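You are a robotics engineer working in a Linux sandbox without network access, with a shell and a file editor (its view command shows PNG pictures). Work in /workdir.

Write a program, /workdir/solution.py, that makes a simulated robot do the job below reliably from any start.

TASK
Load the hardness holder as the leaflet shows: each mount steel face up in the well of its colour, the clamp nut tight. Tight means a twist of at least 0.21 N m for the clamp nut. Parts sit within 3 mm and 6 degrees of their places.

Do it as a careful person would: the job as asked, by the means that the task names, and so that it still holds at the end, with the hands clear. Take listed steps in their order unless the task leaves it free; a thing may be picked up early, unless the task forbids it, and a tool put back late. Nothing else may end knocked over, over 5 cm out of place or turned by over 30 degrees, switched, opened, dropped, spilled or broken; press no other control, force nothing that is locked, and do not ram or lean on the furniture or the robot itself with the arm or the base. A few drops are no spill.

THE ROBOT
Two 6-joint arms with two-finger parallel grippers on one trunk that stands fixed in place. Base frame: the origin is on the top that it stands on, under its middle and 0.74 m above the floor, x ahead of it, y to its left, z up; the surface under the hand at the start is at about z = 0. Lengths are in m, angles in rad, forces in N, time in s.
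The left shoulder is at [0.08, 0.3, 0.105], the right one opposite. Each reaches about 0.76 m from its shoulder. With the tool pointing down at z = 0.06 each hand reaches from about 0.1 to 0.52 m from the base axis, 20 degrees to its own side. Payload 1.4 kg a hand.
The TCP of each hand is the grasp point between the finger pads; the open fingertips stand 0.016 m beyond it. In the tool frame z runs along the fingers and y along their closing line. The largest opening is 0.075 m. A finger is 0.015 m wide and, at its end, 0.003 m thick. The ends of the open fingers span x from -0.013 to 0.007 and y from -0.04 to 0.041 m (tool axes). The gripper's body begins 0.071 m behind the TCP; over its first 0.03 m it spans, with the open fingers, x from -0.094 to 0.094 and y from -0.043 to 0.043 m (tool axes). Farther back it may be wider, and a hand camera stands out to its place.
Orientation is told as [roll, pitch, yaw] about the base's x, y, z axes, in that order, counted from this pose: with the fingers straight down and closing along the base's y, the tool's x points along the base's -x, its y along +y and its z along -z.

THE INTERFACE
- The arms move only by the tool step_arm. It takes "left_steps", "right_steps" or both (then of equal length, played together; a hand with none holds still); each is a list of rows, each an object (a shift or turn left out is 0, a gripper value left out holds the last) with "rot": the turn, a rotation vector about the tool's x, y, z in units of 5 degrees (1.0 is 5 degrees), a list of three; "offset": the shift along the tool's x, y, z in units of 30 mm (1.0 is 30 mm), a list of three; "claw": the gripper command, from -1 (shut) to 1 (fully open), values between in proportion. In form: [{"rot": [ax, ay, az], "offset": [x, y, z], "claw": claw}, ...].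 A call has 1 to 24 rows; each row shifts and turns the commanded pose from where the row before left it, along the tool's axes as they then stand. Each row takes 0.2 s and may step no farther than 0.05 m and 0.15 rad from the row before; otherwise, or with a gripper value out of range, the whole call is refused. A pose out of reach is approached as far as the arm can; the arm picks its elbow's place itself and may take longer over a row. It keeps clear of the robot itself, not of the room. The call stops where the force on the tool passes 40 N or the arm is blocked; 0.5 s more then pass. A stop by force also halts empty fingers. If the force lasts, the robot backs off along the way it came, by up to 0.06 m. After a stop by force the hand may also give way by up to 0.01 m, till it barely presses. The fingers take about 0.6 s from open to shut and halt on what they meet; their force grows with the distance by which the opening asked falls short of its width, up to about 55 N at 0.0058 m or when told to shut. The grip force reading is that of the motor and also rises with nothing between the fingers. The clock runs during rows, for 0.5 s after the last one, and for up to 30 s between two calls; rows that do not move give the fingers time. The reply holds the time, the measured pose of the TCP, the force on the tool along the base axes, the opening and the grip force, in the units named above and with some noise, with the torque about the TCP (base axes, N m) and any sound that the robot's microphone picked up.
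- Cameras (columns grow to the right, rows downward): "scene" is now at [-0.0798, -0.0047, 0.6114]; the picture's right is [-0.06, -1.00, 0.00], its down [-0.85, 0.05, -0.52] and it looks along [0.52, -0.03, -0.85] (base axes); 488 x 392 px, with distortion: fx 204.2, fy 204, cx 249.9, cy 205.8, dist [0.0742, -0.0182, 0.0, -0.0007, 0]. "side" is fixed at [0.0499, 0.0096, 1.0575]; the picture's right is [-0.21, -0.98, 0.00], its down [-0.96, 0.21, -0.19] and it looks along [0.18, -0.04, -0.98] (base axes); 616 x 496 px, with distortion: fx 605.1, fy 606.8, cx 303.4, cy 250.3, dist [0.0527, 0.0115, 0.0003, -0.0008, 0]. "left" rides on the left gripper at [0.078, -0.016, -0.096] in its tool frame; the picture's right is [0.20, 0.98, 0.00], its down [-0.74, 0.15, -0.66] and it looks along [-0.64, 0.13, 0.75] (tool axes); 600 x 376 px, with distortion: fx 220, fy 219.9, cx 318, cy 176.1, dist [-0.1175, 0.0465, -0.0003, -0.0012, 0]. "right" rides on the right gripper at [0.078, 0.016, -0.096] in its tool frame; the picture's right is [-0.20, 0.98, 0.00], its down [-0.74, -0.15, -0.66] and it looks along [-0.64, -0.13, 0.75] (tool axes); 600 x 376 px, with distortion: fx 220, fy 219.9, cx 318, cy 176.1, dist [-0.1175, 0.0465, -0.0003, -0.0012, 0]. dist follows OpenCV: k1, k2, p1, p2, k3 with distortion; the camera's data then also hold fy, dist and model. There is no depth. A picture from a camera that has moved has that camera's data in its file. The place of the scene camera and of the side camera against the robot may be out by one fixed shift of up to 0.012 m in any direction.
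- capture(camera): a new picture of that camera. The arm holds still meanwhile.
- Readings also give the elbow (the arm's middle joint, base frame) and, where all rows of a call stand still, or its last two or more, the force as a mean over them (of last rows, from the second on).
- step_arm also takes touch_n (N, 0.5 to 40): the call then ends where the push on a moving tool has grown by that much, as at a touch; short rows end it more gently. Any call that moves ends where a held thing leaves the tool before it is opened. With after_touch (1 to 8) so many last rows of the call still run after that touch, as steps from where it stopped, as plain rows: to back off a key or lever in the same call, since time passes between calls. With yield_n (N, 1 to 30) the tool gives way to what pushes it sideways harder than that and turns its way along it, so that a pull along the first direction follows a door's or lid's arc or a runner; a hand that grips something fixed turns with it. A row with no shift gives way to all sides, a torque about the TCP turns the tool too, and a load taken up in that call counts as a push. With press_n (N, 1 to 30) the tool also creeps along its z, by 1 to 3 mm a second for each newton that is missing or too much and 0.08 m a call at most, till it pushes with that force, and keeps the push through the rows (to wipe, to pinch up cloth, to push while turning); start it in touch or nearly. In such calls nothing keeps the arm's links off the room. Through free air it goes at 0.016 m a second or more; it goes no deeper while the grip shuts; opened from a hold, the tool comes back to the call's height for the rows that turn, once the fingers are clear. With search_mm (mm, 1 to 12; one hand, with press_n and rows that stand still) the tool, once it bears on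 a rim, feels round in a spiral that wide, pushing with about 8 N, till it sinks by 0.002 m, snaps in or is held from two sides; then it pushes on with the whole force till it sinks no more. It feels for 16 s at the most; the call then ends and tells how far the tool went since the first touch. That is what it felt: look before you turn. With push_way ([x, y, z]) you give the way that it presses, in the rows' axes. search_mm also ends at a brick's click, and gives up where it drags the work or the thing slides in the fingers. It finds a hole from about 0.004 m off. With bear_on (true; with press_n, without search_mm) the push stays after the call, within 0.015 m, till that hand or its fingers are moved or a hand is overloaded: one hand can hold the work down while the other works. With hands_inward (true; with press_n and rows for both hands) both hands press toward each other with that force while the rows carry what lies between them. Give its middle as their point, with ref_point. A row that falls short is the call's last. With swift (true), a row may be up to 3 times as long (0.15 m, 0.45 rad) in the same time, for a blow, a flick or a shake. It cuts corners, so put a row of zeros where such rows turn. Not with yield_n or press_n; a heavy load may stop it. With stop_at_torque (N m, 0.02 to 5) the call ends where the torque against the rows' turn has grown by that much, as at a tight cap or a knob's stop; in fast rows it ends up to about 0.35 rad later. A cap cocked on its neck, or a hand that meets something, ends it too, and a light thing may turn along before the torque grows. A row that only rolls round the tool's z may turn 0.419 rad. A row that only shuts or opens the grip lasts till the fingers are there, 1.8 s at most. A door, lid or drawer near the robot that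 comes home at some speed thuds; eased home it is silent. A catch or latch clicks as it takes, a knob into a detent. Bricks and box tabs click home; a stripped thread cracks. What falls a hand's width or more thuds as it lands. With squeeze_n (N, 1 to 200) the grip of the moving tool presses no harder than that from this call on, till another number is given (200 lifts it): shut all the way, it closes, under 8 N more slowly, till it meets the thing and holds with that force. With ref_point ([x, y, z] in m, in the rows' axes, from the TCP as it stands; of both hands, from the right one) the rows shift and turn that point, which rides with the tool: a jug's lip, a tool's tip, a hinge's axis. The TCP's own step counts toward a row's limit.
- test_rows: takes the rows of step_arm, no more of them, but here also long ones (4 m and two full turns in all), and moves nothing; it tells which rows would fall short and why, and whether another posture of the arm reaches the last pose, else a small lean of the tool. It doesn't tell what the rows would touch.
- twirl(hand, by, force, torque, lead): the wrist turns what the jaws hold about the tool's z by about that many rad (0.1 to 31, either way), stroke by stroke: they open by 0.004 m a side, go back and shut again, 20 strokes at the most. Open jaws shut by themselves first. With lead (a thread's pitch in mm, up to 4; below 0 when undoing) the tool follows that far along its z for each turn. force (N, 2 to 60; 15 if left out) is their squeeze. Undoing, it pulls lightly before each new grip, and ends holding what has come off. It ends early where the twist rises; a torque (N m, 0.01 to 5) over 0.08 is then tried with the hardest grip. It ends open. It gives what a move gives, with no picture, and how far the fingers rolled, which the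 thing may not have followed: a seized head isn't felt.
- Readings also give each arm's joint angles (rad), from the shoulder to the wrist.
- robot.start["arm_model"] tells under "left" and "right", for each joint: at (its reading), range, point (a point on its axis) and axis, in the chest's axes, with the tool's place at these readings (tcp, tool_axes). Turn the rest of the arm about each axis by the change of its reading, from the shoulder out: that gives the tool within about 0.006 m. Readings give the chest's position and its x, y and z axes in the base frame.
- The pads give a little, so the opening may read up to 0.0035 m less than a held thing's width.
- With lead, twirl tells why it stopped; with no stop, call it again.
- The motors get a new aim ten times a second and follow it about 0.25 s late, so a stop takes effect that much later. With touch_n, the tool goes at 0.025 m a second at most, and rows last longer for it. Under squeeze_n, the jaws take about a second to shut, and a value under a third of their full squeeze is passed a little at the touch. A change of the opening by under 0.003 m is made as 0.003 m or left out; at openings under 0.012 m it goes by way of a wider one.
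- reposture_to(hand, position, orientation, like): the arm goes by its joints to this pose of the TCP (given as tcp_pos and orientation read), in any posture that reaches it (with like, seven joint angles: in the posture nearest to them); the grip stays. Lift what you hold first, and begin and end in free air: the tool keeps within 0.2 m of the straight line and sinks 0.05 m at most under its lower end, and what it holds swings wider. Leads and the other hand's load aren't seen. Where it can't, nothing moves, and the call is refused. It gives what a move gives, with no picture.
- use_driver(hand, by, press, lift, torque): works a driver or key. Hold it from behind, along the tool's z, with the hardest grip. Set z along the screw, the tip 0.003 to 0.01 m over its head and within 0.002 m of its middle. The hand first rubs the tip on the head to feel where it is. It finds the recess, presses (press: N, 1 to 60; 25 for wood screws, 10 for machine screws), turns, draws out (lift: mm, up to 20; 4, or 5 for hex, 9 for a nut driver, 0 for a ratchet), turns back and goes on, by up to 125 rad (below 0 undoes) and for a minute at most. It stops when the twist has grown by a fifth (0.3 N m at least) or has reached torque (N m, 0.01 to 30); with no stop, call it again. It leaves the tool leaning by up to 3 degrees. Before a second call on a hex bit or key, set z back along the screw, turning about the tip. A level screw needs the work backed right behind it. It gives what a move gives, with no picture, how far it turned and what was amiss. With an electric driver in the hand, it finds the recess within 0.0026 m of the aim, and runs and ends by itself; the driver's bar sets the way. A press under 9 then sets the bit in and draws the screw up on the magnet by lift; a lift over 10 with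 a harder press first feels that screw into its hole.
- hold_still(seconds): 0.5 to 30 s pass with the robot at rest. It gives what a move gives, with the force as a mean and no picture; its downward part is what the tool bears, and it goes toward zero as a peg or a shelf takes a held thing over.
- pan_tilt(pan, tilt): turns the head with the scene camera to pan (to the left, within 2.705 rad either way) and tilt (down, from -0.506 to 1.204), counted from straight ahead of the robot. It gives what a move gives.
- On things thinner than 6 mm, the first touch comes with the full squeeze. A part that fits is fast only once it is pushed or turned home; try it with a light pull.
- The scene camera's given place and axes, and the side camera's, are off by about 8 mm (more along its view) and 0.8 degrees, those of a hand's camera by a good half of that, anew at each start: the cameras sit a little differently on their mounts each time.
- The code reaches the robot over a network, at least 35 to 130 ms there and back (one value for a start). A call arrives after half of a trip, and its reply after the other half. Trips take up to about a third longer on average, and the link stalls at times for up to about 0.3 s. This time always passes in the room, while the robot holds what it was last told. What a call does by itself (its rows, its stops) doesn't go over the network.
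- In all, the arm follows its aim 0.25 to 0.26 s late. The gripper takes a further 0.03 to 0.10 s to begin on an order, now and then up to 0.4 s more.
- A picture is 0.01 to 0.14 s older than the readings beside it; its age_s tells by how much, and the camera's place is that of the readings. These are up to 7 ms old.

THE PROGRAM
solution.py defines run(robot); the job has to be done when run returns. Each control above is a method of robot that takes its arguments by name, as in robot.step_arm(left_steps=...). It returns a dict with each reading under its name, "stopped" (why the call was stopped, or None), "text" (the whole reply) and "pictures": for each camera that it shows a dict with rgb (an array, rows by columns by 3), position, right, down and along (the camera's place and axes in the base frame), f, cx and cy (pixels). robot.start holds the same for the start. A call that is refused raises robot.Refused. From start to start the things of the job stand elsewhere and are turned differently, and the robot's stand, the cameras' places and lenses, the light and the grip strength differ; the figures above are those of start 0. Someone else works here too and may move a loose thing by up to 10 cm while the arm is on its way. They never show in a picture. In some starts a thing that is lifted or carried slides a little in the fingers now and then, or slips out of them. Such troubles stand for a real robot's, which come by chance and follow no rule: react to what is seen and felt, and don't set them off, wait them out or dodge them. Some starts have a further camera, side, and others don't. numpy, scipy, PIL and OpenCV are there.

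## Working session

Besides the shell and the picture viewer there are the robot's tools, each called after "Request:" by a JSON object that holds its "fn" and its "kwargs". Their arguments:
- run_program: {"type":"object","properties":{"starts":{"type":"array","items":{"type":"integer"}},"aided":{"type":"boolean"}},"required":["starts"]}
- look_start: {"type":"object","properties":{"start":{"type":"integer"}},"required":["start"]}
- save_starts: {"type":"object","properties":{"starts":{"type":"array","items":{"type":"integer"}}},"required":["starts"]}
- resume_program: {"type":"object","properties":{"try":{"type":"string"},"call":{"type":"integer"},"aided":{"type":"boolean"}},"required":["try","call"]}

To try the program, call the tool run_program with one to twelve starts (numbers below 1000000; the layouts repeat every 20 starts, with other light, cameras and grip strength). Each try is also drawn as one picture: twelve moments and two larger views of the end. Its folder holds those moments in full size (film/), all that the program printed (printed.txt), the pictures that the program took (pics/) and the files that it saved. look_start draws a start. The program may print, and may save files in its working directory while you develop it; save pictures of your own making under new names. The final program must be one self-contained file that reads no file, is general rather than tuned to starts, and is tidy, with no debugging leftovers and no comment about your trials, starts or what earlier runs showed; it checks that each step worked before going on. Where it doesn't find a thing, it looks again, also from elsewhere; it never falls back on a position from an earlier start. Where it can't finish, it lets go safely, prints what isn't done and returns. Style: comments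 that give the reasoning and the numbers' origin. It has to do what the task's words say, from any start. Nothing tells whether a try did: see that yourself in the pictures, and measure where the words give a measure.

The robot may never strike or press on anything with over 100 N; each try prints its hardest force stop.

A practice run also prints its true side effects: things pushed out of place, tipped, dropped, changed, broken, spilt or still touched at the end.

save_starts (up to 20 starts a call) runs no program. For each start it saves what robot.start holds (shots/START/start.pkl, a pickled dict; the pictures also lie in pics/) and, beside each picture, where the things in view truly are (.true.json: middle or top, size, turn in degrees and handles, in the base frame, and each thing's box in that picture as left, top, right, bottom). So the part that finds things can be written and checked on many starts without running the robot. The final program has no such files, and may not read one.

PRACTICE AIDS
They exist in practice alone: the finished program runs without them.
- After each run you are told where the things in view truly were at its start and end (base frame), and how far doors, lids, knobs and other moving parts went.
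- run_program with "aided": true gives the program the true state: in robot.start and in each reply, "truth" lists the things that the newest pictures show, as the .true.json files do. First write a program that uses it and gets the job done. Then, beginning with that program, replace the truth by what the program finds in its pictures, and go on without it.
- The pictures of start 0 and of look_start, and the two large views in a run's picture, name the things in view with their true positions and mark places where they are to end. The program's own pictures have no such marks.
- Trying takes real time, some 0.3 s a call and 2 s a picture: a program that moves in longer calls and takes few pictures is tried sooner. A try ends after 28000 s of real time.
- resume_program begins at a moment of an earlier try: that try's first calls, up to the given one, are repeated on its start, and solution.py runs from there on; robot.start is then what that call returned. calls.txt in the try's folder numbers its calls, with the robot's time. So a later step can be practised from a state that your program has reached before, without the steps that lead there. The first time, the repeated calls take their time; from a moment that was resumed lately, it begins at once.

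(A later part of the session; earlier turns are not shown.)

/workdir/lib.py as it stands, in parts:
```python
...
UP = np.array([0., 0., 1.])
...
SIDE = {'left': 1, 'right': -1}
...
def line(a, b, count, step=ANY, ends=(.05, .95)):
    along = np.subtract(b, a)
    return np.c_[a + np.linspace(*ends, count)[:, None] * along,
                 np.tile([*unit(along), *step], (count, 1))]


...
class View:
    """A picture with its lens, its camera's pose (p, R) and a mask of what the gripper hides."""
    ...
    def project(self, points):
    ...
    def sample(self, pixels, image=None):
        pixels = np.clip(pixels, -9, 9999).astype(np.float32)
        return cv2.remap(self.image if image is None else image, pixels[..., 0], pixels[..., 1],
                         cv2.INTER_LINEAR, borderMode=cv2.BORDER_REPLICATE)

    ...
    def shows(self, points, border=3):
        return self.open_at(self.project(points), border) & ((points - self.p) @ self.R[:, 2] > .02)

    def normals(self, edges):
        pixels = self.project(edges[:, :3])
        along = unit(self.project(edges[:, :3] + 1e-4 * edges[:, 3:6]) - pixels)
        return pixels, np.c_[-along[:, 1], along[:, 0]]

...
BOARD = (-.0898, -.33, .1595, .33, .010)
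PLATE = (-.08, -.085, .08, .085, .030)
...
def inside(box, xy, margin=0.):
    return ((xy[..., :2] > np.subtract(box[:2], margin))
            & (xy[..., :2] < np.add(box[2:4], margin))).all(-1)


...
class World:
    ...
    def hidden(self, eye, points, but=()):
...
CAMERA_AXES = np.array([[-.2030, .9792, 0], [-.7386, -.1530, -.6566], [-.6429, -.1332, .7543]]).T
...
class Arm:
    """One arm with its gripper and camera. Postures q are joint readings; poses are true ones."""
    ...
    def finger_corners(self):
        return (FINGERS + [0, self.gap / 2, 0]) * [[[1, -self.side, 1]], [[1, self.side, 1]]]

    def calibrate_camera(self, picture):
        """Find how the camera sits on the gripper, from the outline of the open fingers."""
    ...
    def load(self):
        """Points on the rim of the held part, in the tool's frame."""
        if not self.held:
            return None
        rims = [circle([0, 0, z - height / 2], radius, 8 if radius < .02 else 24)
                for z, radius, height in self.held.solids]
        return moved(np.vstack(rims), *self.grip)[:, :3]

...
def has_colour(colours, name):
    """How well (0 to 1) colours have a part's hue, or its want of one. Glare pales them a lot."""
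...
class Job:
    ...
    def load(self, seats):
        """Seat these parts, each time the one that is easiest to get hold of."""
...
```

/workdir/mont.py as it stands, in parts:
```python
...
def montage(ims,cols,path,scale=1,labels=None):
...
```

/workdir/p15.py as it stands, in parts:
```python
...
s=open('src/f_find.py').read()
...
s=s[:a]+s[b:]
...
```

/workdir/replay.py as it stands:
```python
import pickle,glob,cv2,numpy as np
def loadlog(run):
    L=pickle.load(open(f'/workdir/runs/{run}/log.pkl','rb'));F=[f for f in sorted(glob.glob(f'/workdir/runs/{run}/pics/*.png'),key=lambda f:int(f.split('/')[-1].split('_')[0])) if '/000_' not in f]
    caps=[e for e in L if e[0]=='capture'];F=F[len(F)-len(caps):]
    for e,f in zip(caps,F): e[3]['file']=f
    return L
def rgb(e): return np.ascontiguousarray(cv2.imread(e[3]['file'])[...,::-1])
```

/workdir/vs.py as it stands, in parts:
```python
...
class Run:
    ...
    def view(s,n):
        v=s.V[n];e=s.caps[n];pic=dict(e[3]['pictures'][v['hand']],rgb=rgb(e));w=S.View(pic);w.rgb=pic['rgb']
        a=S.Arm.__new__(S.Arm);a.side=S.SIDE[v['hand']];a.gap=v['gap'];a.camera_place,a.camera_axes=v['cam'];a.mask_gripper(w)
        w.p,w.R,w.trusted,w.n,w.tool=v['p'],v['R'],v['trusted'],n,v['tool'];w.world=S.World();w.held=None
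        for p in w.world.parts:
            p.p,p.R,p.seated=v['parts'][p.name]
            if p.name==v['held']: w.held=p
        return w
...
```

View /workdir/v/a.png

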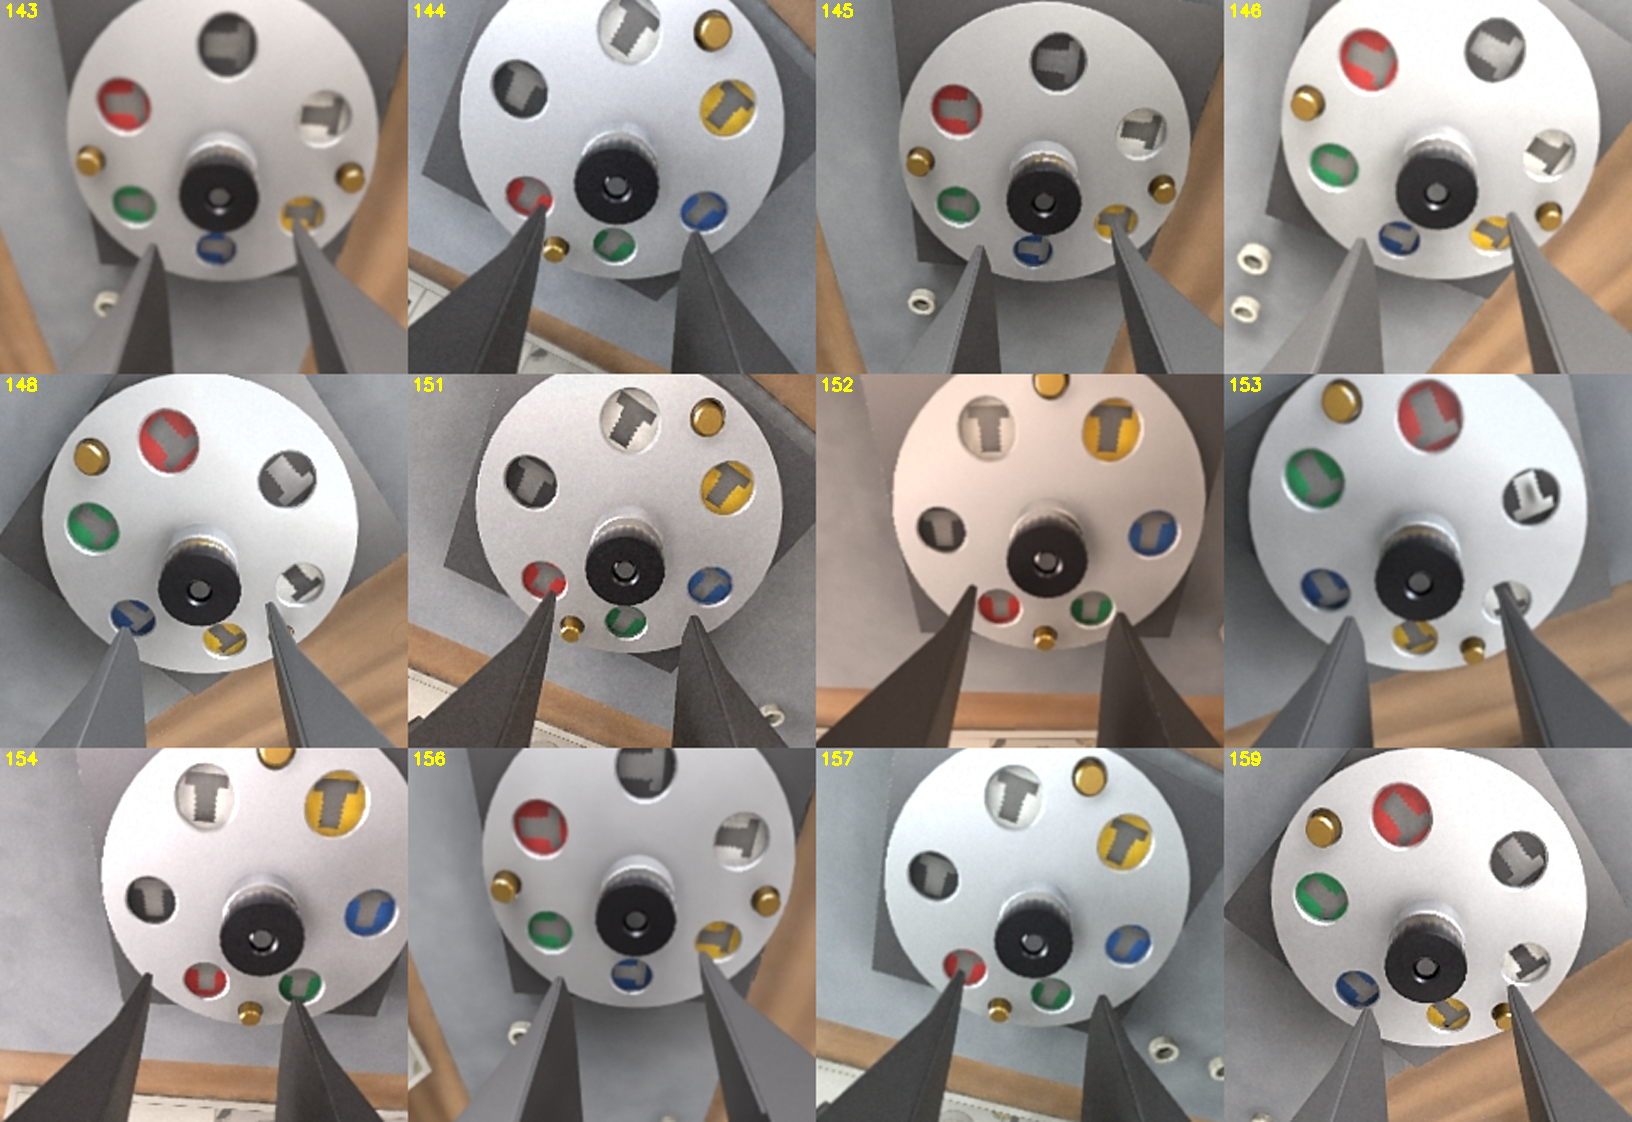

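```bash
cd /workdir && sed -n 1,32p solution.py && cat src/d_arm.py | grep -v '#D$' | sed -n '1,330p'
```

```text
"""Load the hardness holder as its leaflet shows.

Order of work: six mounts, two guide pins, window cover, washer, clamp nut.

The arms are soft and their readings are off by degrees, so nothing is done on readings alone.
Each hand camera is calibrated against its own fingers, and every picture is matched against the
known edges of the holder and its board. That keeps an error model of each arm up to date, and a
part, the fingers and the part's seat are always measured in one and the same picture.

Unless said otherwise, lengths are in m and poses are in the holder's frame: origin on the table
under the stud, x towards the leaflet, z up. Sizes of things were measured in camera pictures.
"""
import contextlib
import copy
import functools
import itertools

import cv2
import numpy as np
from scipy.spatial.transform import Rotation

# ------------------------------------------------------------------------------------------------
# Geometry and kinematics
# ------------------------------------------------------------------------------------------------

UP = np.array([0., 0., 1.])
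DOWN = np.diag([-1., 1., -1.])      # tool axes with the fingers down and closing along y
SIDE = {'left': 1, 'right': -1}

# The chain of robot.start['arm_model'], written as six turns about coordinate axes, each followed
# by a link. The limits are the model's ranges in these angles, less a margin for the joints' lag.
JOINT_AXES = (2, 1, 1, 1, 0, 2)
# ------------------------------------------------------------------------------------------------
# An arm that knows where its fingers truly are
# ------------------------------------------------------------------------------------------------

WIDEST = .075
PINCH = np.array([0, 0, .011])      # the spot on the pads that is to meet a part
# The right hand's camera as specified (columns: right, down, along); the left is its mirror image.
CAMERA_PLACE = np.array([.078, .016, -.096])
CAMERA_AXES = np.array([[-.2030, .9792, 0], [-.7386, -.1530, -.6566], [-.6429, -.1332, .7543]]).T
# Corners of the two fingers, as x, y outwards from the pad, z. In order: tip, two kinks and root
# of the outer front edge; both ends of the back edge; both ends of the inner front edge.
FINGERS = 1e-3 * np.array([
    [[6.5, 2.4, 14.6], [6.7, 7.3, -13.7], [6.7, 24.7, -55.5], [8.4, 23.6, -62.1],
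     [-10.3, -.3, 8.3], [-48., 1.4, -41.6], [6.3, -.7, 11.8], [6.1, 3.5, -62.1]],
    [[6.6, 2.5, 14.6], [6.6, 7.4, -13.2], [6.2, 23.2, -50.2], [4.7, 24.8, -62.9],
     [-6.9, -.1, 12.], [-51.3, 2.2, -38.1], [4.5, .4, 15.], [5.5, 4.5, -62.]]])
# The finger's cross-sections for clearance, as z, back x, thickness.
FINGER_SECTIONS = 1e-3 * np.array([[15, -5, 3], [8, -10, 4], [0, -16, 5], [-10, -24, 7],
                                   [-20, -32, 10], [-31, -40, 15], [-42, -49, 20], [-60, -52, 25]])
# The hand as balls (x, y, z, radius), sized to agree with what test_rows calls meeting the body.
HAND_BALLS = np.array([[0, .03, 0, .011], [0, -.03, 0, .011], [-.02, .04, -.05, .026],
                       [-.02, -.04, -.05, .026], [-.038, .029, -.085, .058],
                       [-.038, -.029, -.085, .058], [.07, 0, -.11, .033], [-.044, 0, -.166, .035],
                       [-.044, 0, -.24, .055]])

# A joint stays behind its aim by about this much (rad) when moving up or down; refined as it moves.
JOINT_LAG = 1e-3 * np.array([[7, 20, 21, 24, 19, 15], [-7, -24, -21, -25, -19, -15]])
BACKLASH = .0022
# The unknowns of an arm's error model and their spread: joint zeros, sag per load at joints 2 to 5,
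# shift of the base, shift and turn of the tool, and a rest that changes from posture to posture.
ZEROS, SAG, BASE, TOOL, TOOL_TURN, REST = (
    slice(*ends) for ends in itertools.pairwise((0, 6, 10, 13, 16, 19, 25)))
ERROR_SPREAD = 1e-3 * np.array([20, 25, 25, 50, 50, 50, 1.5, 3, 8, 8, 10, 10, 5, 1, 1, 1, 5, 5, 5,
                                2, 3, 3, 6, 6, 6])
USUAL_SAG = 1e-3 * np.array([1, 3, 12, 12])


class Interrupted(Exception):
    """A move ended early, so the step that it belonged to has to begin again."""


@functools.lru_cache(64)
def gripper_points(gap):
    """Points on the fingers, and on the body and the camera behind them, in the tool's frame."""
    fingers = [(x, side * (gap / 2 + out), z) for z, back, thick in FINGER_SECTIONS
               for side in (1, -1) for x, out in [(.007, 0), (back, 0)]
               + [(x, thick) for x in np.linspace(.007, back, 2 + int(-back / .012))]]
    body = [(x, y, z) for x, wide in ((-.094, .043), (-.045, .062), (0, .062), (.045, .043),
                                      (.094, .043))
            for y in (-wide, 0, wide) for z in (-.071, -.11)]
    return np.array(fingers), np.array(body)


def as_rows(p, R):
    """The rows of step_arm that lead through these poses."""
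    shifts = apply(transposed(R[:-1]), p[1:] - p[:-1]) / .03
    turns = rotation_vector(transposed(R[:-1]) @ R[1:]) / np.radians(5)
    return [{'offset': shift.tolist(), 'rot': rot.tolist()} for shift, rot in zip(shifts, turns)]


class Arm:
    """One arm with its gripper and camera. Postures q are joint readings; poses are true ones."""

    def __init__(self, robot, hand, world, origin, heading):
        self.robot, self.hand, self.world, self.side = robot, hand, world, SIDE[hand]
        self.shoulder = np.array([.06, .3 * self.side, .105])    # in the robot's frame
        self.heading, self.foot = heading.T, heading.T @ (self.shoulder - origin)
        self.lag, self.play, self.q = JOINT_LAG.copy(), np.zeros(6), None
        self.read(robot.start)
        self.aim, self.in_step = self.q.copy(), True    # the commanded posture, and if it is sure
        self.barred = []                    # postures that the robot has refused
        self.held = self.grip = None        # the part in the fingers and its pose in the tool
        self.taken_at = None                # its place in the tool as first measured
        self.anchored = False
        # The readings are nearly right in the start posture, whatever the joints' zeros are.
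        tip, _, places, axes = chain(self.q)
        spread = np.diag(ERROR_SPREAD)
        spread[BASE, ZEROS] = -self.heading @ np.cross(axes, tip - places).T * ERROR_SPREAD[ZEROS]
        self.errors, self.covariance = np.zeros(len(spread)), spread @ spread.T
        self.errors[SAG] = USUAL_SAG
        self.errors[BASE] = self.heading @ tip + self.foot - self.pose()[0]
        self.q_seen = self.q
        mirror = np.diag([1, -self.side, 1])
        self.camera_place = mirror @ CAMERA_PLACE
        self.camera_axes = Rotation.from_matrix(
            mirror @ CAMERA_AXES @ np.diag([-self.side, 1, 1])).as_matrix()
        # A picture tells where the tool was read when it was taken, through the nominal mount.
        view, (tip, R) = View(robot.start['pictures'][hand]), chain(self.q)[:2]
        self.nominal = (self.camera_place, view.R.T @ R,
                        view.p - R @ self.camera_place - tip - self.shoulder)

    # -- the error model --

    def read(self, reply):
        def reading(name):
            return np.array(reply[self.hand + '_' + name], float)

        self.note(reading('tcp_pos'),
                  Rotation.from_euler('xyz', reading('orientation')).as_matrix() @ DOWN)
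        self.gap, self.reply = float(reading('finger_gap')), reply
        self.torque = reading('torque')

    def note(self, p, R):
        """Take in a reading of the tool's pose, given in the robot's frame."""
        q = inverse(p - self.shoulder, R)[0]
        if self.q is not None:
            self.play = np.clip(self.play + (q - self.q) / BACKLASH, -1, 1)
        self.q = q

    def offsets(self, errors, torques, play):
        """True joint angles less their readings."""
        return (errors[ZEROS] + errors[REST] + np.r_[0, errors[SAG], 0] * torques
                - BACKLASH * play)

    def pose(self, q=None, errors=None, torques=None):
        """The tool's true pose, now or in other postures."""
        q, play = (self.q, self.play) if q is None else (q, 0)
        errors = self.errors if errors is None else errors
        torques = gravity_torques(q) if torques is None else torques
        p, R = chain(q + self.offsets(errors, torques, play))[:2]
        return ((p + R @ errors[TOOL]) @ self.heading.T + self.foot + errors[BASE],
                self.heading @ R @ rotation(errors[TOOL_TURN]))

    def solve(self, p, R):
        """Postures for true tool poses, and how far (about rad) each keeps from the limits."""
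        R = self.heading.T @ R @ rotation(-self.errors[TOOL_TURN])
        p = (p - self.foot - self.errors[BASE]) @ self.heading - R @ self.errors[TOOL]
        q, spare = inverse(p, R)
        q = q - self.offsets(self.errors, gravity_torques(q), 0)
        return q, np.minimum(joint_margin(q), 20 * (spare - .006))

    # -- seeing --

    def finger_corners(self):
        return (FINGERS + [0, self.gap / 2, 0]) * [[[1, -self.side, 1]], [[1, self.side, 1]]]

    def calibrate_camera(self, picture):
        """Find how the camera sits on the gripper, from the outline of the open fingers."""
        view = View(picture)
        edges = np.vstack([line(corners[a], corners[b], count, ends=ends)
                           for corners in self.finger_corners()
                           for a, b, count, ends in ((1, 0, 8, (.05, .9)), (2, 1, 10, (.1, .9)),
                                                     (3, 2, 3, (.2, .8)), (4, 5, 14, (.05, .9)),
                                                     (6, 4, 3, (.15, .85)))])
        view.p, view.R = self.camera_place, self.camera_axes
        # The mount is off by up to 12 mm, which is many pixels so near: try all shifts first.
        shifts = np.array(list(itertools.product(np.arange(-.014, .0141, .002), repeat=3)))
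        pixels, normals = view.project(edges[:, :3] - shifts[:, None]), view.normals(edges)[1]
        soft = cv2.GaussianBlur(view.image, (0, 0), 1.2)
        slope = np.linalg.norm(view.sample(pixels + normals, soft)
                               - view.sample(pixels - normals, soft), axis=-1)
        shift = shifts[(slope / (slope + 12)).mean(1).argmax()]

        def model(z):
            view.p = self.camera_place + .005 * z[:3]
            view.R = self.camera_axes @ rotation(.005 * z[3:])
            return edges

        Fit(view, model, 6, (4, 3, 2, 2), start=np.r_[shift / .005, 0, 0, 0])
        self.camera_place, self.camera_axes = view.p, view.R

    def mask_gripper(self, view):
        view.p, view.R = self.camera_place, self.camera_axes
        for corners in self.finger_corners():
            back_root = corners[5] * [1, 1, 0] + [0, 0, -.07]
            for faces in (corners[[0, 1, 4, 5, 6, 7]], [*corners[[1, 2, 3, 5, 7]], back_root]):
                outline = cv2.convexHull(view.project(np.array(faces)).round().astype(np.int32))
                cv2.fillConvexPoly(view.mask, outline, 1)
        view.mask[int(view.project(np.array([-.05, 0, -.045]))[1]):] = 1
        view.mask = cv2.dilate(view.mask, np.ones((7, 7)))

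    def look(self):
        """Take a picture, and let holder and board in it correct the arm's error model."""
        view = View(self.robot.capture(camera=self.hand)['pictures'][self.hand])
        place, axes, shift = self.nominal
        self.note(view.p - view.R @ axes @ place - shift, view.R @ axes)
        self.mask_gripper(view)
        # The rest error is forgotten over a move of about 0.3 rad, and a little at every picture.
        fade = np.ones(len(self.errors))
        fade[REST] = .9 * np.exp(-np.linalg.norm(self.q - self.q_seen) / .3)
        self.errors, self.q_seen = self.errors * fade, self.q
        self.covariance = (self.covariance * np.outer(fade, fade)
                           + np.diag((1 - fade ** 2 + 1e-5) * ERROR_SPREAD ** 2))
        spread, torques = np.linalg.cholesky(self.covariance), gravity_torques(self.q)

        def place_camera(z):
            p, R = self.pose(errors=self.errors + spread @ z, torques=torques)
            view.p, view.R = p + R @ self.camera_place, R @ self.camera_axes

        def model(z):
            place_camera(z)
            return edges

        def usable(points):
            near = np.linalg.norm(points - view.p, axis=1) < .5
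            hidden = self.world.hidden(view.p, points)
            if cover.seated:
                hidden &= ((points[:, 2] < COVER_SEAT - .001)
                           | self.world.hidden(view.p, points, [cover]))
            return view.shows(points) & near & ~hidden

        start, reaches = np.zeros(len(spread)), (5, 3, 2, 2)
        place_camera(start)
        self.carry_along()
        edges, cover = fixture_edges(view.p), self.world.cover
        if cover.seated:        # it hides the rings, but stud and pins hold it to about 0.5 mm
            edges = np.vstack([edges, moved(outline(cover, cover.R.T @ (view.p - cover.p)),
                                            cover.p, cover.R)])
        if not self.anchored:
            start, reaches = self.first_guess(view, place_camera), (8, 6, 4, 3, 2, 2)
        fit = Fit(view, model, len(spread), reaches, usable, start)
        if fit.support < .75:       # near things may lie further off than the search has reached
            wide = Fit(view, model, len(spread), (16, 11, 7, 4, 3, 2, 2), usable, start)
            fit = wide if wide.support > fit.support + .05 else fit
        view.trusted = fit.support > .45 and fit.used > (30 if self.anchored else 200)
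        if view.trusted:
            self.errors = self.errors + spread @ fit.z
            self.covariance = spread @ np.linalg.solve(fit.information, spread.T)
            self.anchored = True
        place_camera(np.zeros(len(spread)))
        self.carry_along()
        return view

    def first_guess(self, view, place_camera):
        """At first the camera may be off by 7 degrees: start from the pattern of the rings."""
        middles = find_rings(view, (-.16, -.16), (.16, .16), np.radians(range(-12, 13, 3)), 3)[0]
        pixels = view.project(middles)
        pattern = np.array([WELLS[name] for name in BRIGHT_RINGS])

        def miss(z):
            place_camera(z)
            return (view.project(pattern) - pixels).ravel() / 2     # good to about 2 px

        z = np.zeros(len(self.errors))
        for _ in range(5):
            now = miss(z)
            J = np.stack([(miss(z + 1e-3 * e) - now) * 1e3 for e in np.eye(len(z))], 1)
            z = z - np.linalg.solve(J.T @ J + np.eye(len(z)), J.T @ now + z)
        return z

    def carry_along(self):
        if self.held:
            p, R = self.pose()
            self.held.p, self.held.R = p + R @ self.grip[0], R @ self.grip[1]

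    # -- moving --

    def rows_to(self, aim, stride):
        """Rows that take the commanded pose to this posture, straight in the joints."""
        for count in itertools.count(1):
            rows = as_rows(*chain(np.linspace(self.aim, aim, count + 1))[:2])
            if all(.03 * np.linalg.norm(row['offset']) < stride
                   and np.radians(5) * np.linalg.norm(row['rot']) < .145 for row in rows):
                self.aim = aim
                return rows

    def send(self, rows, gap=None, **options):
        if gap is not None:
            rows = [dict(row, claw=float(np.clip(2 * gap / WIDEST - 1, -1, 1))) for row in rows]
        for first in range(0, len(rows), 24):
            reply = self.robot.step_arm(**{self.hand + '_steps': rows[first:first + 24]}, **options)
            self.read(reply)
            self.carry_along()
            if self.held and self.gap < 2 * self.held.radius - .008:
                self.held.forget()
                self.held, self.aim, self.in_step = None, self.q, False
                raise Interrupted('a part has slipped out of the fingers')
            if reply['stopped'] or 'out of reach' in reply['text']:
                self.aim, self.in_step = self.q, False
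                if not reply['stopped']:
                    self.barred.append(self.q)
                raise Interrupted(reply['stopped'] or 'out of reach')

    def follow(self, postures, stride=.035, gap=None, free=True, rest=2):
        """Go through these postures, leading each joint by what friction will hold it back.

        `stride` is the longest row, which sets the speed. In `free` air the lags are learnt anew.
        """
        rows, q, lead = [], self.q, self.aim - self.q
        travelled = np.zeros(6)
        for posture in postures:
            step = posture - q
            moving = np.abs(step) > .0012
            new_lead = np.where(moving, np.where(step > 0, self.lag[0], self.lag[1]), lead)
            # Wind the joints up first, so that they all set off together.
            if np.abs(new_lead - lead).max() > .01:
                rows += self.rows_to(q + lead + .9 * (new_lead - lead), .045)
            q, lead = np.where(moving, posture, q), new_lead
            travelled = np.where(moving, step + travelled * (travelled * step > 0), travelled)
            rows += self.rows_to(q + lead, stride)
        self.send(rows + [{}] * rest, gap)
        if free:
            for j in np.flatnonzero(np.abs(travelled) > .003):
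                way = int(travelled[j] < 0)
                seen = np.clip(self.aim[j] - self.q[j] - JOINT_LAG[way, j], -.02, .02)
                self.lag[way, j] += .6 * (JOINT_LAG[way, j] + seen - self.lag[way, j])

    def glide(self, p, R, **options):
        """Move the tool to a pose near by, along a straight line."""
        p0, R0 = self.pose()
        count = 1 + int(np.linalg.norm(p - p0) / .03)
        turned = rotation_vector(R0.T @ R)
        shares = np.arange(1, count + 1) / count
        q = self.solve(p0 + shares[:, None] * (p - p0),
                       R0 @ Rotation.from_rotvec(shares[:, None] * turned).as_matrix())[0]
        self.follow(self.past_backlash(q), **options)

    def past_backlash(self, q):
        """The readings at which the links truly stand as in these postures, coming from here."""
        q = q + BACKLASH * np.clip((q - self.q) / BACKLASH + self.play, -1, 1)
        return np.clip(q, JOINT_LOW, JOINT_HIGH)

    def roll(self, angle):
        """Turn the commanded pose about the tool's z, leaving the joints' leads as they are."""
        p, R = chain(self.aim)[:2]
        self.send(self.rows_to(inverse(p, R @ turn(2, angle))[0], .045) + [{}] * 3)

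    def set_fingers(self, gap, **options):
        self.send([{}] * 3, gap, **options)

    def own_clearance(self, q):
        """Roughly how far postures keep the hand from the robot, which refuses to touch itself."""
        p, R, places, _ = chain(q)
        balls = p[..., None, :] + HAND_BALLS[:, :3] @ transposed(R) + self.shoulder
        other = self.shoulder * [1, -1, 1]
        rods = [(self.shoulder * [1, 1, 0], self.shoulder, .044), (other - UP, other + UP, .06),
                (places[..., 1:2, :] + self.shoulder, places[..., 2:3, :] + self.shoulder, .038),
                ([-.03, 0, 0], [-.03, 0, .055], .065), ([-.03, 0, 0], [-.1, 0, .6], .05)]
        clear = np.inf
        for a, b, radius in rods:
```

```bash
cd /workdir && cat runs/023_start143/pics/672_right.json | tr -d ' \n' | cut -c1-600; echo; grep -n -i "trial\|start [0-9]\|earlier run\|layout\|practice\|debug\|open(\|pickle\|truth" solution.py; for d in runs/023_start*; do echo -n "$d $(ls $d/pics/*.png | wc -l) $(grep -c capture $d/calls.txt); "; done
```

```text
{"position":[0.2826,-0.1826,0.2215],"right":[-0.9967,-0.0817,0.0012],"down":[-0.0592,0.7317,0.6791],"along":[-0.0563,0.6768,-0.734],"f":220.0,"cx":318.0,"cy":176.1,"fy":219.9,"dist":[-0.1175,0.0465,-0.0003,-0.0012,0],"model":"radial","age_s":0.048}

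runs/023_start143 212 208; runs/023_start144 226 222; runs/023_start145 225 221; runs/023_start146 210 206; runs/023_start148 224 220; runs/023_start151 290 286; runs/023_start152 320 316; runs/023_start153 182 178; runs/023_start154 201 197; runs/023_start156 215 211; runs/023_start157 209 205; runs/023_start159 222 218; 
```

```bash
cd /workdir && export OMP_NUM_THREADS=1 OPENBLAS_NUM_THREADS=1; cat > t51.py <<'E'
"""finger opening in each saved hand picture; 'held' straight to 'wide open' is a lost part"""
import sys,glob,os,json,cv2,numpy as np
import lib as S
def pic(f):
    d=json.load(open(f[:-3]+'json'));d['rgb']=np.ascontiguousarray(cv2.imread(f)[...,::-1]);return d
GAPS=np.arange(0,.0761,.001)
for d in sorted(glob.glob(f'runs/{sys.argv[1]}_start*')):
    fs=sorted((f for f in glob.glob(d+'/pics/*.png') if f.endswith(('left.png','right.png'))),key=lambda f:int(os.path.basename(f).split('_')[0]))
    arms={};seq=[]
    for f in fs:
        hand=f.split('_')[-1][:-4];p=pic(f)
        if hand not in arms:
            a=arms[hand]=S.Arm.__new__(S.Arm);a.side=S.SIDE[hand];a.gap=.075;m=np.diag([1,-a.side,1])
            a.camera_place=m@S.CAMERA_PLACE;a.camera_axes=S.Rotation.from_matrix(m@S.CAMERA_AXES@np.diag([-a.side,1,1])).as_matrix();a.calibrate_camera(p)
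            a.tab=[]
            v=S.View(p);v.p,v.R=a.camera_place,a.camera_axes
            for g in GAPS:
                a.gap=g;e=np.vstack([S.line(c[i],c[j],n,ends=(.1,.9)) for c in a.finger_corners() for i,j,n in ((1,0,8),(2,1,12),(4,5,14))])
                a.tab.append(v.normals(e))
            continue
        a=arms[hand];v=S.View(p);px=np.array([t[0] for t in a.tab]);nn=np.array([t[1] for t in a.tab])
        sl=np.linalg.norm(v.sample(px+nn)-v.sample(px-nn),axis=-1);seq.append((int(os.path.basename(f).split('_')[0]),hand[0],int(round(GAPS[(sl/(sl+12)).mean(1).argmax()]*1e3))))
    runs=[]
    for n,h,g in seq:
        if runs and abs(runs[-1][2]-g)<=2 and runs[-1][1]==h: runs[-1][3]+=1;runs[-1][4]=n
        else: runs.append([n,h,g,1,n])
    print(d[-3:],' '.join('%d%s'%(g,'' if k==1 else 'x%d'%k) for n,h,g,k,m in runs)) if len(sys.argv)>2 and d[-3:] in sys.argv[2:] else None
    print(d[-3:],'held->wide:',[(r[4],r[2],r[3]) for r,s in zip(runs,runs[1:]) if r[2]<36 and s[2]>70 and not 17<=r[2]<=21], 'shut:',[r[0] for r in runs if r[2]<6])
E
python3 t51.py 023 153 152 151
```

```text
143 held->wide: [] shut: []
144 held->wide: [] shut: []
145 held->wide: [] shut: []
146 held->wide: [] shut: []
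148 held->wide: [] shut: []
151 75x7 75x6 44x3 29x2 75x2 45x4 29x3 75x2 44x3 75x2 44x3 29x4 44x4 28x9 37 44x3 29x9 38 45x3 29x9 38 45x5 29x4 44x4 29x7 37 74 44x3 29x4 44x4 29x7 37 75x8 44x3 29x4 45x4 29x4 45 75 44x3 29x9 37 75x3 44x5 29x11 37 75x3 44x3 29x9 37 75x3 32x3 10x7 19 32x3 10x11 19 75x4 52x3 33x11 44 44x3 29x7 37 49x3 35 75x2 48x3 33x7 42 50x14
151 held->wide: [(59, 29, 2), (86, 29, 3), (685, 35, 1)] shut: []
152 75x6 75x5 75x2 44x3 30x11 37 44x3 29x9 38 75 44x3 30x7 37 45x3 28x7 37 75 44x4 29x4 45x6 29x7 38 75x9 75x3 75x14 75x2 75x11 75x5 75x6 75x3 75x12 75x2 75x14 75x3 75x4 44x3 29x4 44x4 29x11 38 75x3 32x3 11x7 18 32x3 11x9 18 75x3 50x3 33x11 43 75 43x3 29x16 37 75 49x3 75 49x5 33x14 49 49x3 35x9 42 50x14
152 held->wide: [] shut: []
153 75x5 75x6 75 44x3 28x7 37 44x3 29x9 37 44x3 29x10 37 75x2 44x3 28x7 37 45x5 29x9 37 44x3 30x4 44x4 30x7 37 75x3 32x3 11x7 19 32x3 11x7 19 75x4 50x3 34x9 43 43x3 28x7 37 49x3 35x7 42 50x13 50x4
153 held->wide: [] shut: []
154 held->wide: [] shut: []
156 held->wide: [(225, 29, 2)] shut: []
157 held->wide: [] shut: []
159 held->wide: [] shut: []
```

```bash
cd /workdir && export OMP_NUM_THREADS=1; cat > t52.py <<'E'
import sys,glob,cv2,numpy as np,os
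from mont import montage
ims=[];lab=[]
for s,n,offs in eval(sys.argv[1]):
    fs=sorted(glob.glob(f'runs/023_start{s}/pics/*.png'),key=lambda f:int(os.path.basename(f).split('_')[0]))
    ns=[int(os.path.basename(f).split('_')[0]) for f in fs];i=ns.index(n)
    for o in offs:
        ims.append(np.ascontiguousarray(cv2.imread(fs[i+o])[0:250,130:500,::-1]));lab.append('%d/%d'%(s,ns[i+o]))
montage(ims,4,'v/a.png',1,lab)
E
python3 t52.py '[(151,59,(0,1,2,3)),(151,86,(-1,0,1,3)),(151,685,(0,1,2,3)),(156,225,(0,1,2,4))]'; python3 t51.py 023 156 | grep ^156 | head -1
```

```text
156 75x6 75x3 75x5 44x4 29x14 37 44x3 29x7 37 44x3 29x13 38 45x3 29x7 37 45x3 29x2 75x2 44x3 29x7 37 75x5 44x3 29x4 45 74 44x3 29x4 44 74 44x3 29x7 37 75x3 33x3 11x7 19 75 34x3 11x7 19 74x4 75 51x3 34x11 44 75 44x3 27x11 37 49x3 35x7 42 50x14
```

View /workdir/v/a.png

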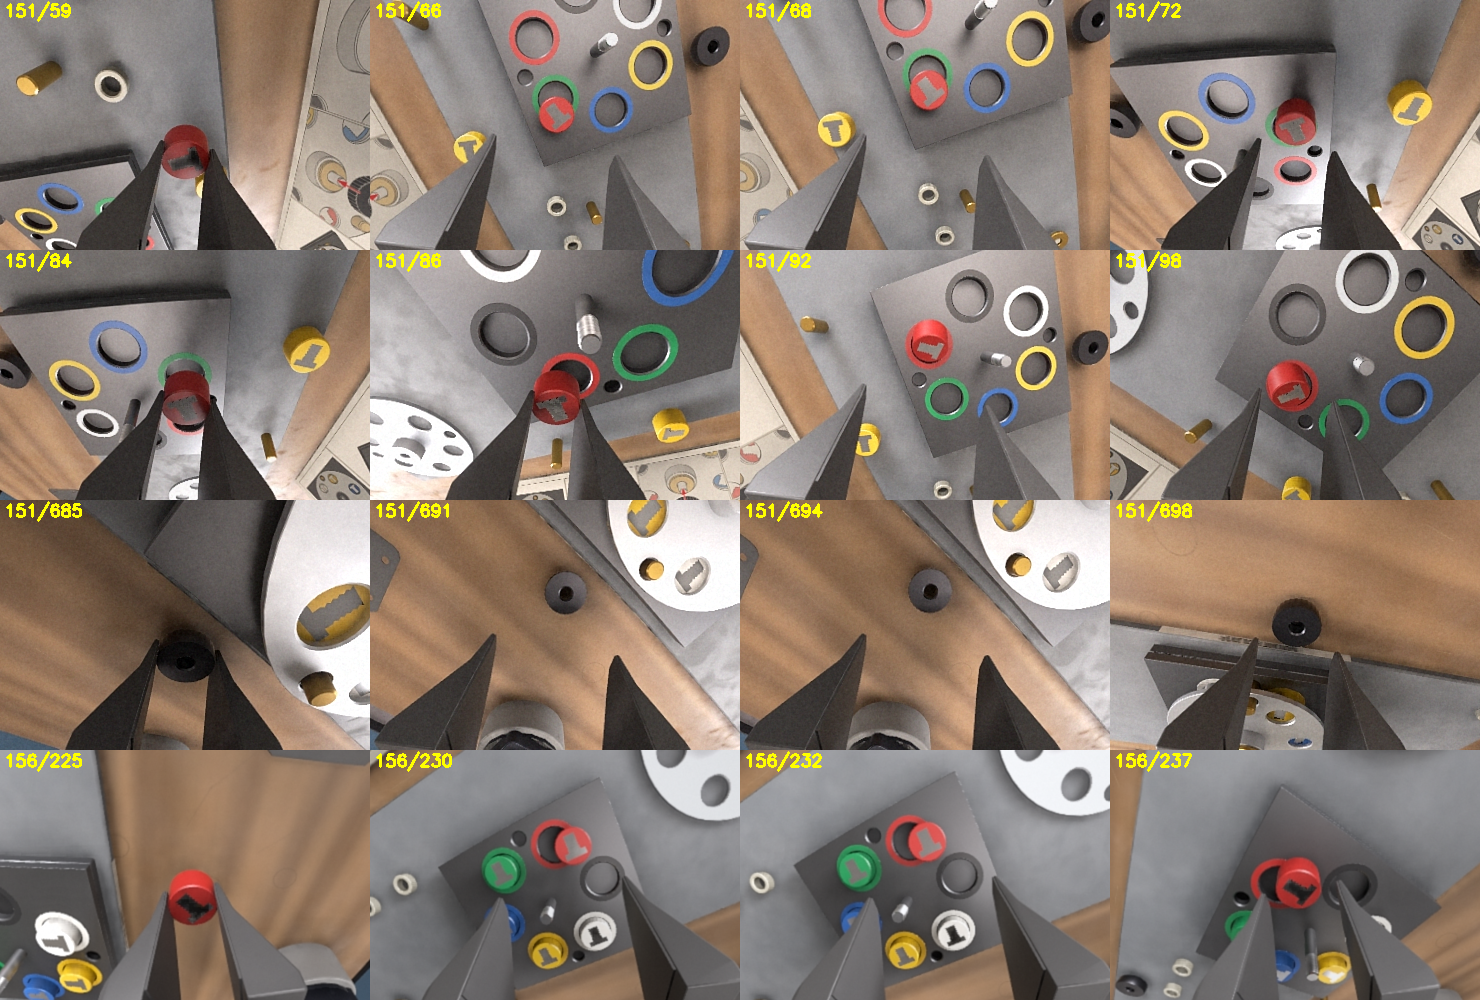

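```bash
cd /workdir && export OMP_NUM_THREADS=1; cat > t53.py <<'E'
import sys,glob,cv2,json,numpy as np,os
import lib as S
from mont import montage
fs=sorted((f for f in glob.glob('runs/023_start152/pics/*.png') if f.endswith(('left.png','right.png'))),key=lambda f:int(os.path.basename(f).split('_')[0]))
c=np.array([.264,.339,.016]);ims=[];lab=[]
for i,f in enumerate(fs[:200]):
    d=json.load(open(f[:-3]+'json'));d['rgb']=np.ascontiguousarray(cv2.imread(f)[...,::-1]);v=S.View(d)
    if v.shows(c,15) and np.linalg.norm(c-v.p)<.33 and v.project(c)[1]<230:
        ims.append(cv2.getRectSubPix(d['rgb'],(120,100),tuple(map(float,v.project(c)))));lab.append('%d:%s'%(i,os.path.basename(f)[:5]))
print(len(ims),lab)
k=np.unique(np.r_[np.arange(min(18,len(ims))),np.arange(len(ims))[-14:]])
montage([ims[i] for i in k],8,'v/a.png',1.6,[lab[i] for i in k])
E
python3 t53.py
```

```text
44 ['9:030_l', '10:035_l', '66:209_l', '72:224_l', '89:266_l', '90:269_l', '91:272_l', '92:274_l', '93:276_l', '94:278_l', '101:300_l', '102:302_l', '103:304_l', '105:310_l', '106:312_l', '117:343_l', '118:345_l', '119:347_l', '120:349_l', '133:388_l', '134:390_l', '135:392_l', '142:412_l', '143:415_l', '144:417_l', '145:420_l', '146:422_l', '147:425_l', '156:448_l', '157:450_l', '158:453_l', '159:455_l', '173:491_l', '174:493_l', '175:495_l', '176:497_l', '177:501_l', '178:503_l', '179:505_l', '180:508_l', '181:510_l', '185:520_l', '186:522_l', '189:529_l']
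```

View /workdir/v/a.png

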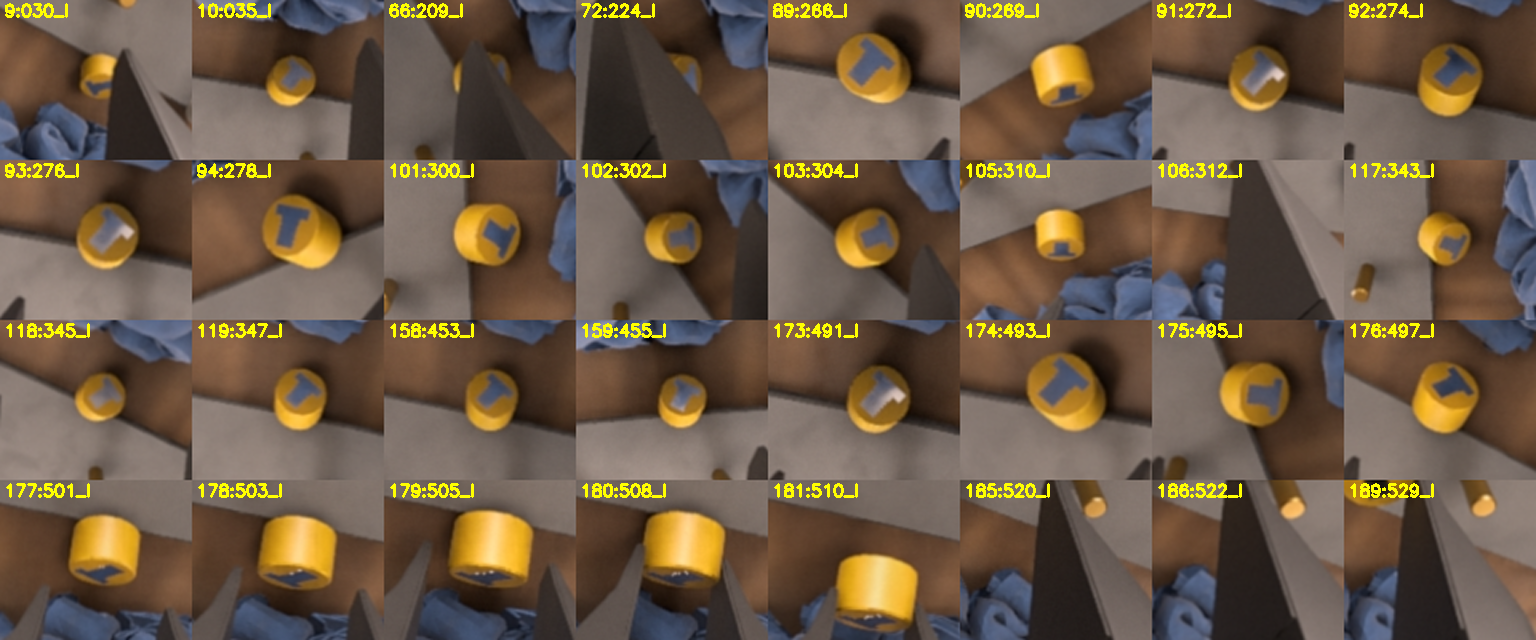

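```bash
cd /workdir && export OMP_NUM_THREADS=1; sed -n '/^class View/,/def project/p' src/b_vision.py; cat > t54.py <<'E'
import glob,cv2,json,numpy as np,os
import lib as S
np.set_printoptions(precision=2,suppress=True,linewidth=200)
for n in (35,266,269,274,278,300,304,345,491,493,495,497):
    f=glob.glob('runs/023_start152/pics/%03d_left.png'%n)[0];d=json.load(open(f[:-3]+'json'));d['rgb']=np.ascontiguousarray(cv2.imread(f)[...,::-1]);v=S.View(d)
    u=tuple(map(float,v.project(np.array([.264,.339,.016]))));p=cv2.getRectSubPix(v.image,(70,70),u);h=cv2.cvtColor(p,cv2.COLOR_RGB2HSV)
    m=(h[...,1]>.65)&(h[...,2]>130)&(h[...,0]<70);t=(h[...,1]>.3)&(h[...,1]<.6)&(h[...,0]<40)
    print(n,'yellow hue',np.percentile(h[m][:,0],[10,50,90]),'has %.2f'%S.has_colour(p,'yellow')[m].mean(),'table hue %.0f'%np.median(h[t][:,0]))
E
python3 t54.py
```

```text
class View:
    """A picture with its lens, its camera's pose (p, R) and a mask of what the gripper hides."""

    def __init__(self, picture):
        self.image = cv2.GaussianBlur(picture['rgb'].astype(np.float32), (0, 0), .7)
        self.size = np.array(self.image.shape[1::-1])
        self.focal = np.array([picture['f'], picture.get('fy', picture['f'])], float)
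        self.centre = np.array([picture['cx'], picture['cy']], float)
        self.dist = np.array(picture.get('dist', np.zeros(5)), float)
        self.p = np.array(picture['position'], float)
        axes = np.array([picture['right'], picture['down'], picture['along']]).T
        self.R = Rotation.from_matrix(axes).as_matrix()
        self.mask = np.zeros(self.image.shape[:2], np.uint8)

    def project(self, points):
35 yellow hue [36.96 38.13 40.85] has 0.53 table hue 24
266 yellow hue [36.41 37.49 38.5 ] has 0.30 table hue 24
269 yellow hue [36.86 40.2  41.79] has 0.71 table hue 25
274 yellow hue [37.38 39.54 41.46] has 0.66 table hue 24
278 yellow hue [36.45 38.33 40.9 ] has 0.53 table hue 24
300 yellow hue [37.06 39.07 41.34] has 0.62 table hue 24
304 yellow hue [37.26 38.92 40.88] has 0.60 table hue 24
345 yellow hue [36.56 37.92 39.51] has 0.39 table hue 24
491 yellow hue [36.91 37.79 39.48] has 0.39 table hue 24
493 yellow hue [36.45 37.79 40.12] has 0.42 table hue 24
495 yellow hue [37.44 38.55 40.78] has 0.57 table hue 24
497 yellow hue [37.   39.22 41.41] has 0.62 table hue 24
```

```bash
cd /workdir && export OMP_NUM_THREADS=1 OPENBLAS_NUM_THREADS=1; cat > t55.py <<'E'
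import glob,os,sys,pickle
from vs import *
from lib import *
np.set_printoptions(precision=2,suppress=True,linewidth=200)
B=np.mgrid[-.08:.151:.015,-.32:.321:.015,0:1].reshape(3,-1).T+BOARD[4]*UP;B=B[~inside(PLATE,B,.02)]
def tint(c): l=np.log(c+1e-3);return np.median(l[:,[0,2]]-l[:,1:2],0)
rows=[];seen=set()
for d in sorted(glob.glob('runs/0[12][0-9]_start*'),reverse=True):
    s=d.split('start')[1]
    if s in seen or not os.path.exists(d+'/views.pkl'): continue
    try: R=Run(d[5:])
    except Exception: continue
    if len(R.V)<40 or min(R.V)>20: continue
    seen.add(s)
    for hand in ('left','right'):
        bs=[];ys=[];fs=[]
        for n in [n for n in sorted(R.V) if R.V[n]['hand']==hand and R.V[n]['trusted']][:14]:
            try: v=R.view(n)
            except Exception: continue
            ok=v.shows(B)&~v.world.hidden(v.p,B)&(np.linalg.norm(B-v.p,axis=1)<.5)
            if ok.sum()>40: bs.append(tint(v.sample(v.project(B[ok])[None])[0]))
            fs.append(tint(v.image[cv2.erode(v.mask,np.ones((11,11)))>0]))
            for p in v.world.mounts:
                if p.colour=='yellow' and p.p is not None and v.shows(p.p,12) and np.linalg.norm(p.p-v.p)<.33:
                    q=cv2.getRectSubPix(v.image,(17,17),tuple(map(float,v.project(p.p))));h=cv2.cvtColor(q,cv2.COLOR_RGB2HSV);m=(h[...,1]>.6)&(h[...,0]<90)
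                    if m.sum()>30: ys.append(np.median(q[m],0))
        if bs and ys: rows.append((s,hand,np.median(bs,0),np.std(bs,0),np.median(fs,0),np.array(ys),np.array(bs)))
pickle.dump(rows,open('/tmp/tints.pkl','wb'))
def hue(c): return cv2.cvtColor(np.float32(c)[None],cv2.COLOR_RGB2HSV)[0,:,0]
b=np.array([r[2] for r in rows]);f=np.array([r[4] for r in rows]);print(len(rows),'board',b.mean(0),b.std(0),b.min(0),b.max(0),'within',np.median([r[3] for r in rows],0),np.max([r[3] for r in rows],0),'finger',f.mean(0),f.std(0))
for name,t in (('raw',0*b),('board',b-b.mean(0)),('finger',f-f.mean(0))):
    h=np.array([np.median(hue(r[5]*np.exp(-np.array([x[0],0,x[1]])))) for r,x in zip(rows,t)]);print(name,'yellow hue %.1f sd %.2f min %.1f max %.1f'%(h.mean(),h.std(),h.min(),h.max()))
E
python3 t55.py; python3 - <<'E'
import cv2,numpy as np
for n,(r,c) in ((266,(0,0)),):
    im=cv2.imread('/workdir/runs/023_start152/pics/%03d_left.png'%n)[...,::-1].astype(float)
    h=cv2.cvtColor(np.float32(im),cv2.COLOR_RGB2HSV);m=(h[...,1]<.25)&(h[...,2]>90);m[230:]=0;l=np.log(im[m]+1e-3);print('152 greys',np.median(l[:,[0,2]]-l[:,1:2],0))
E
grep -n "View(" src/*.py
```

```text
81 board [0.01 0.01] [0.03 0.02] [-0.08 -0.05] [0.1  0.06] within [0. 0.] [0.01 0.01] finger [ 0.04 -0.02] [0.03 0.02]
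raw yellow hue 45.4 sd 2.65 min 38.4 max 54.0
board yellow hue 45.4 sd 2.35 min 40.6 max 54.3
finger yellow hue 45.4 sd 2.33 min 41.0 max 52.7
152 greys [ 0.10686238 -0.06251987]
src/c_world.py:239:    view = View(picture)
src/d_arm.py:88:        view, (tip, R) = View(robot.start['pictures'][hand]), chain(self.q)[:2]
src/d_arm.py:140:        view = View(picture)
src/d_arm.py:175:        view = View(self.robot.capture(camera=self.hand)['pictures'][self.hand])
```

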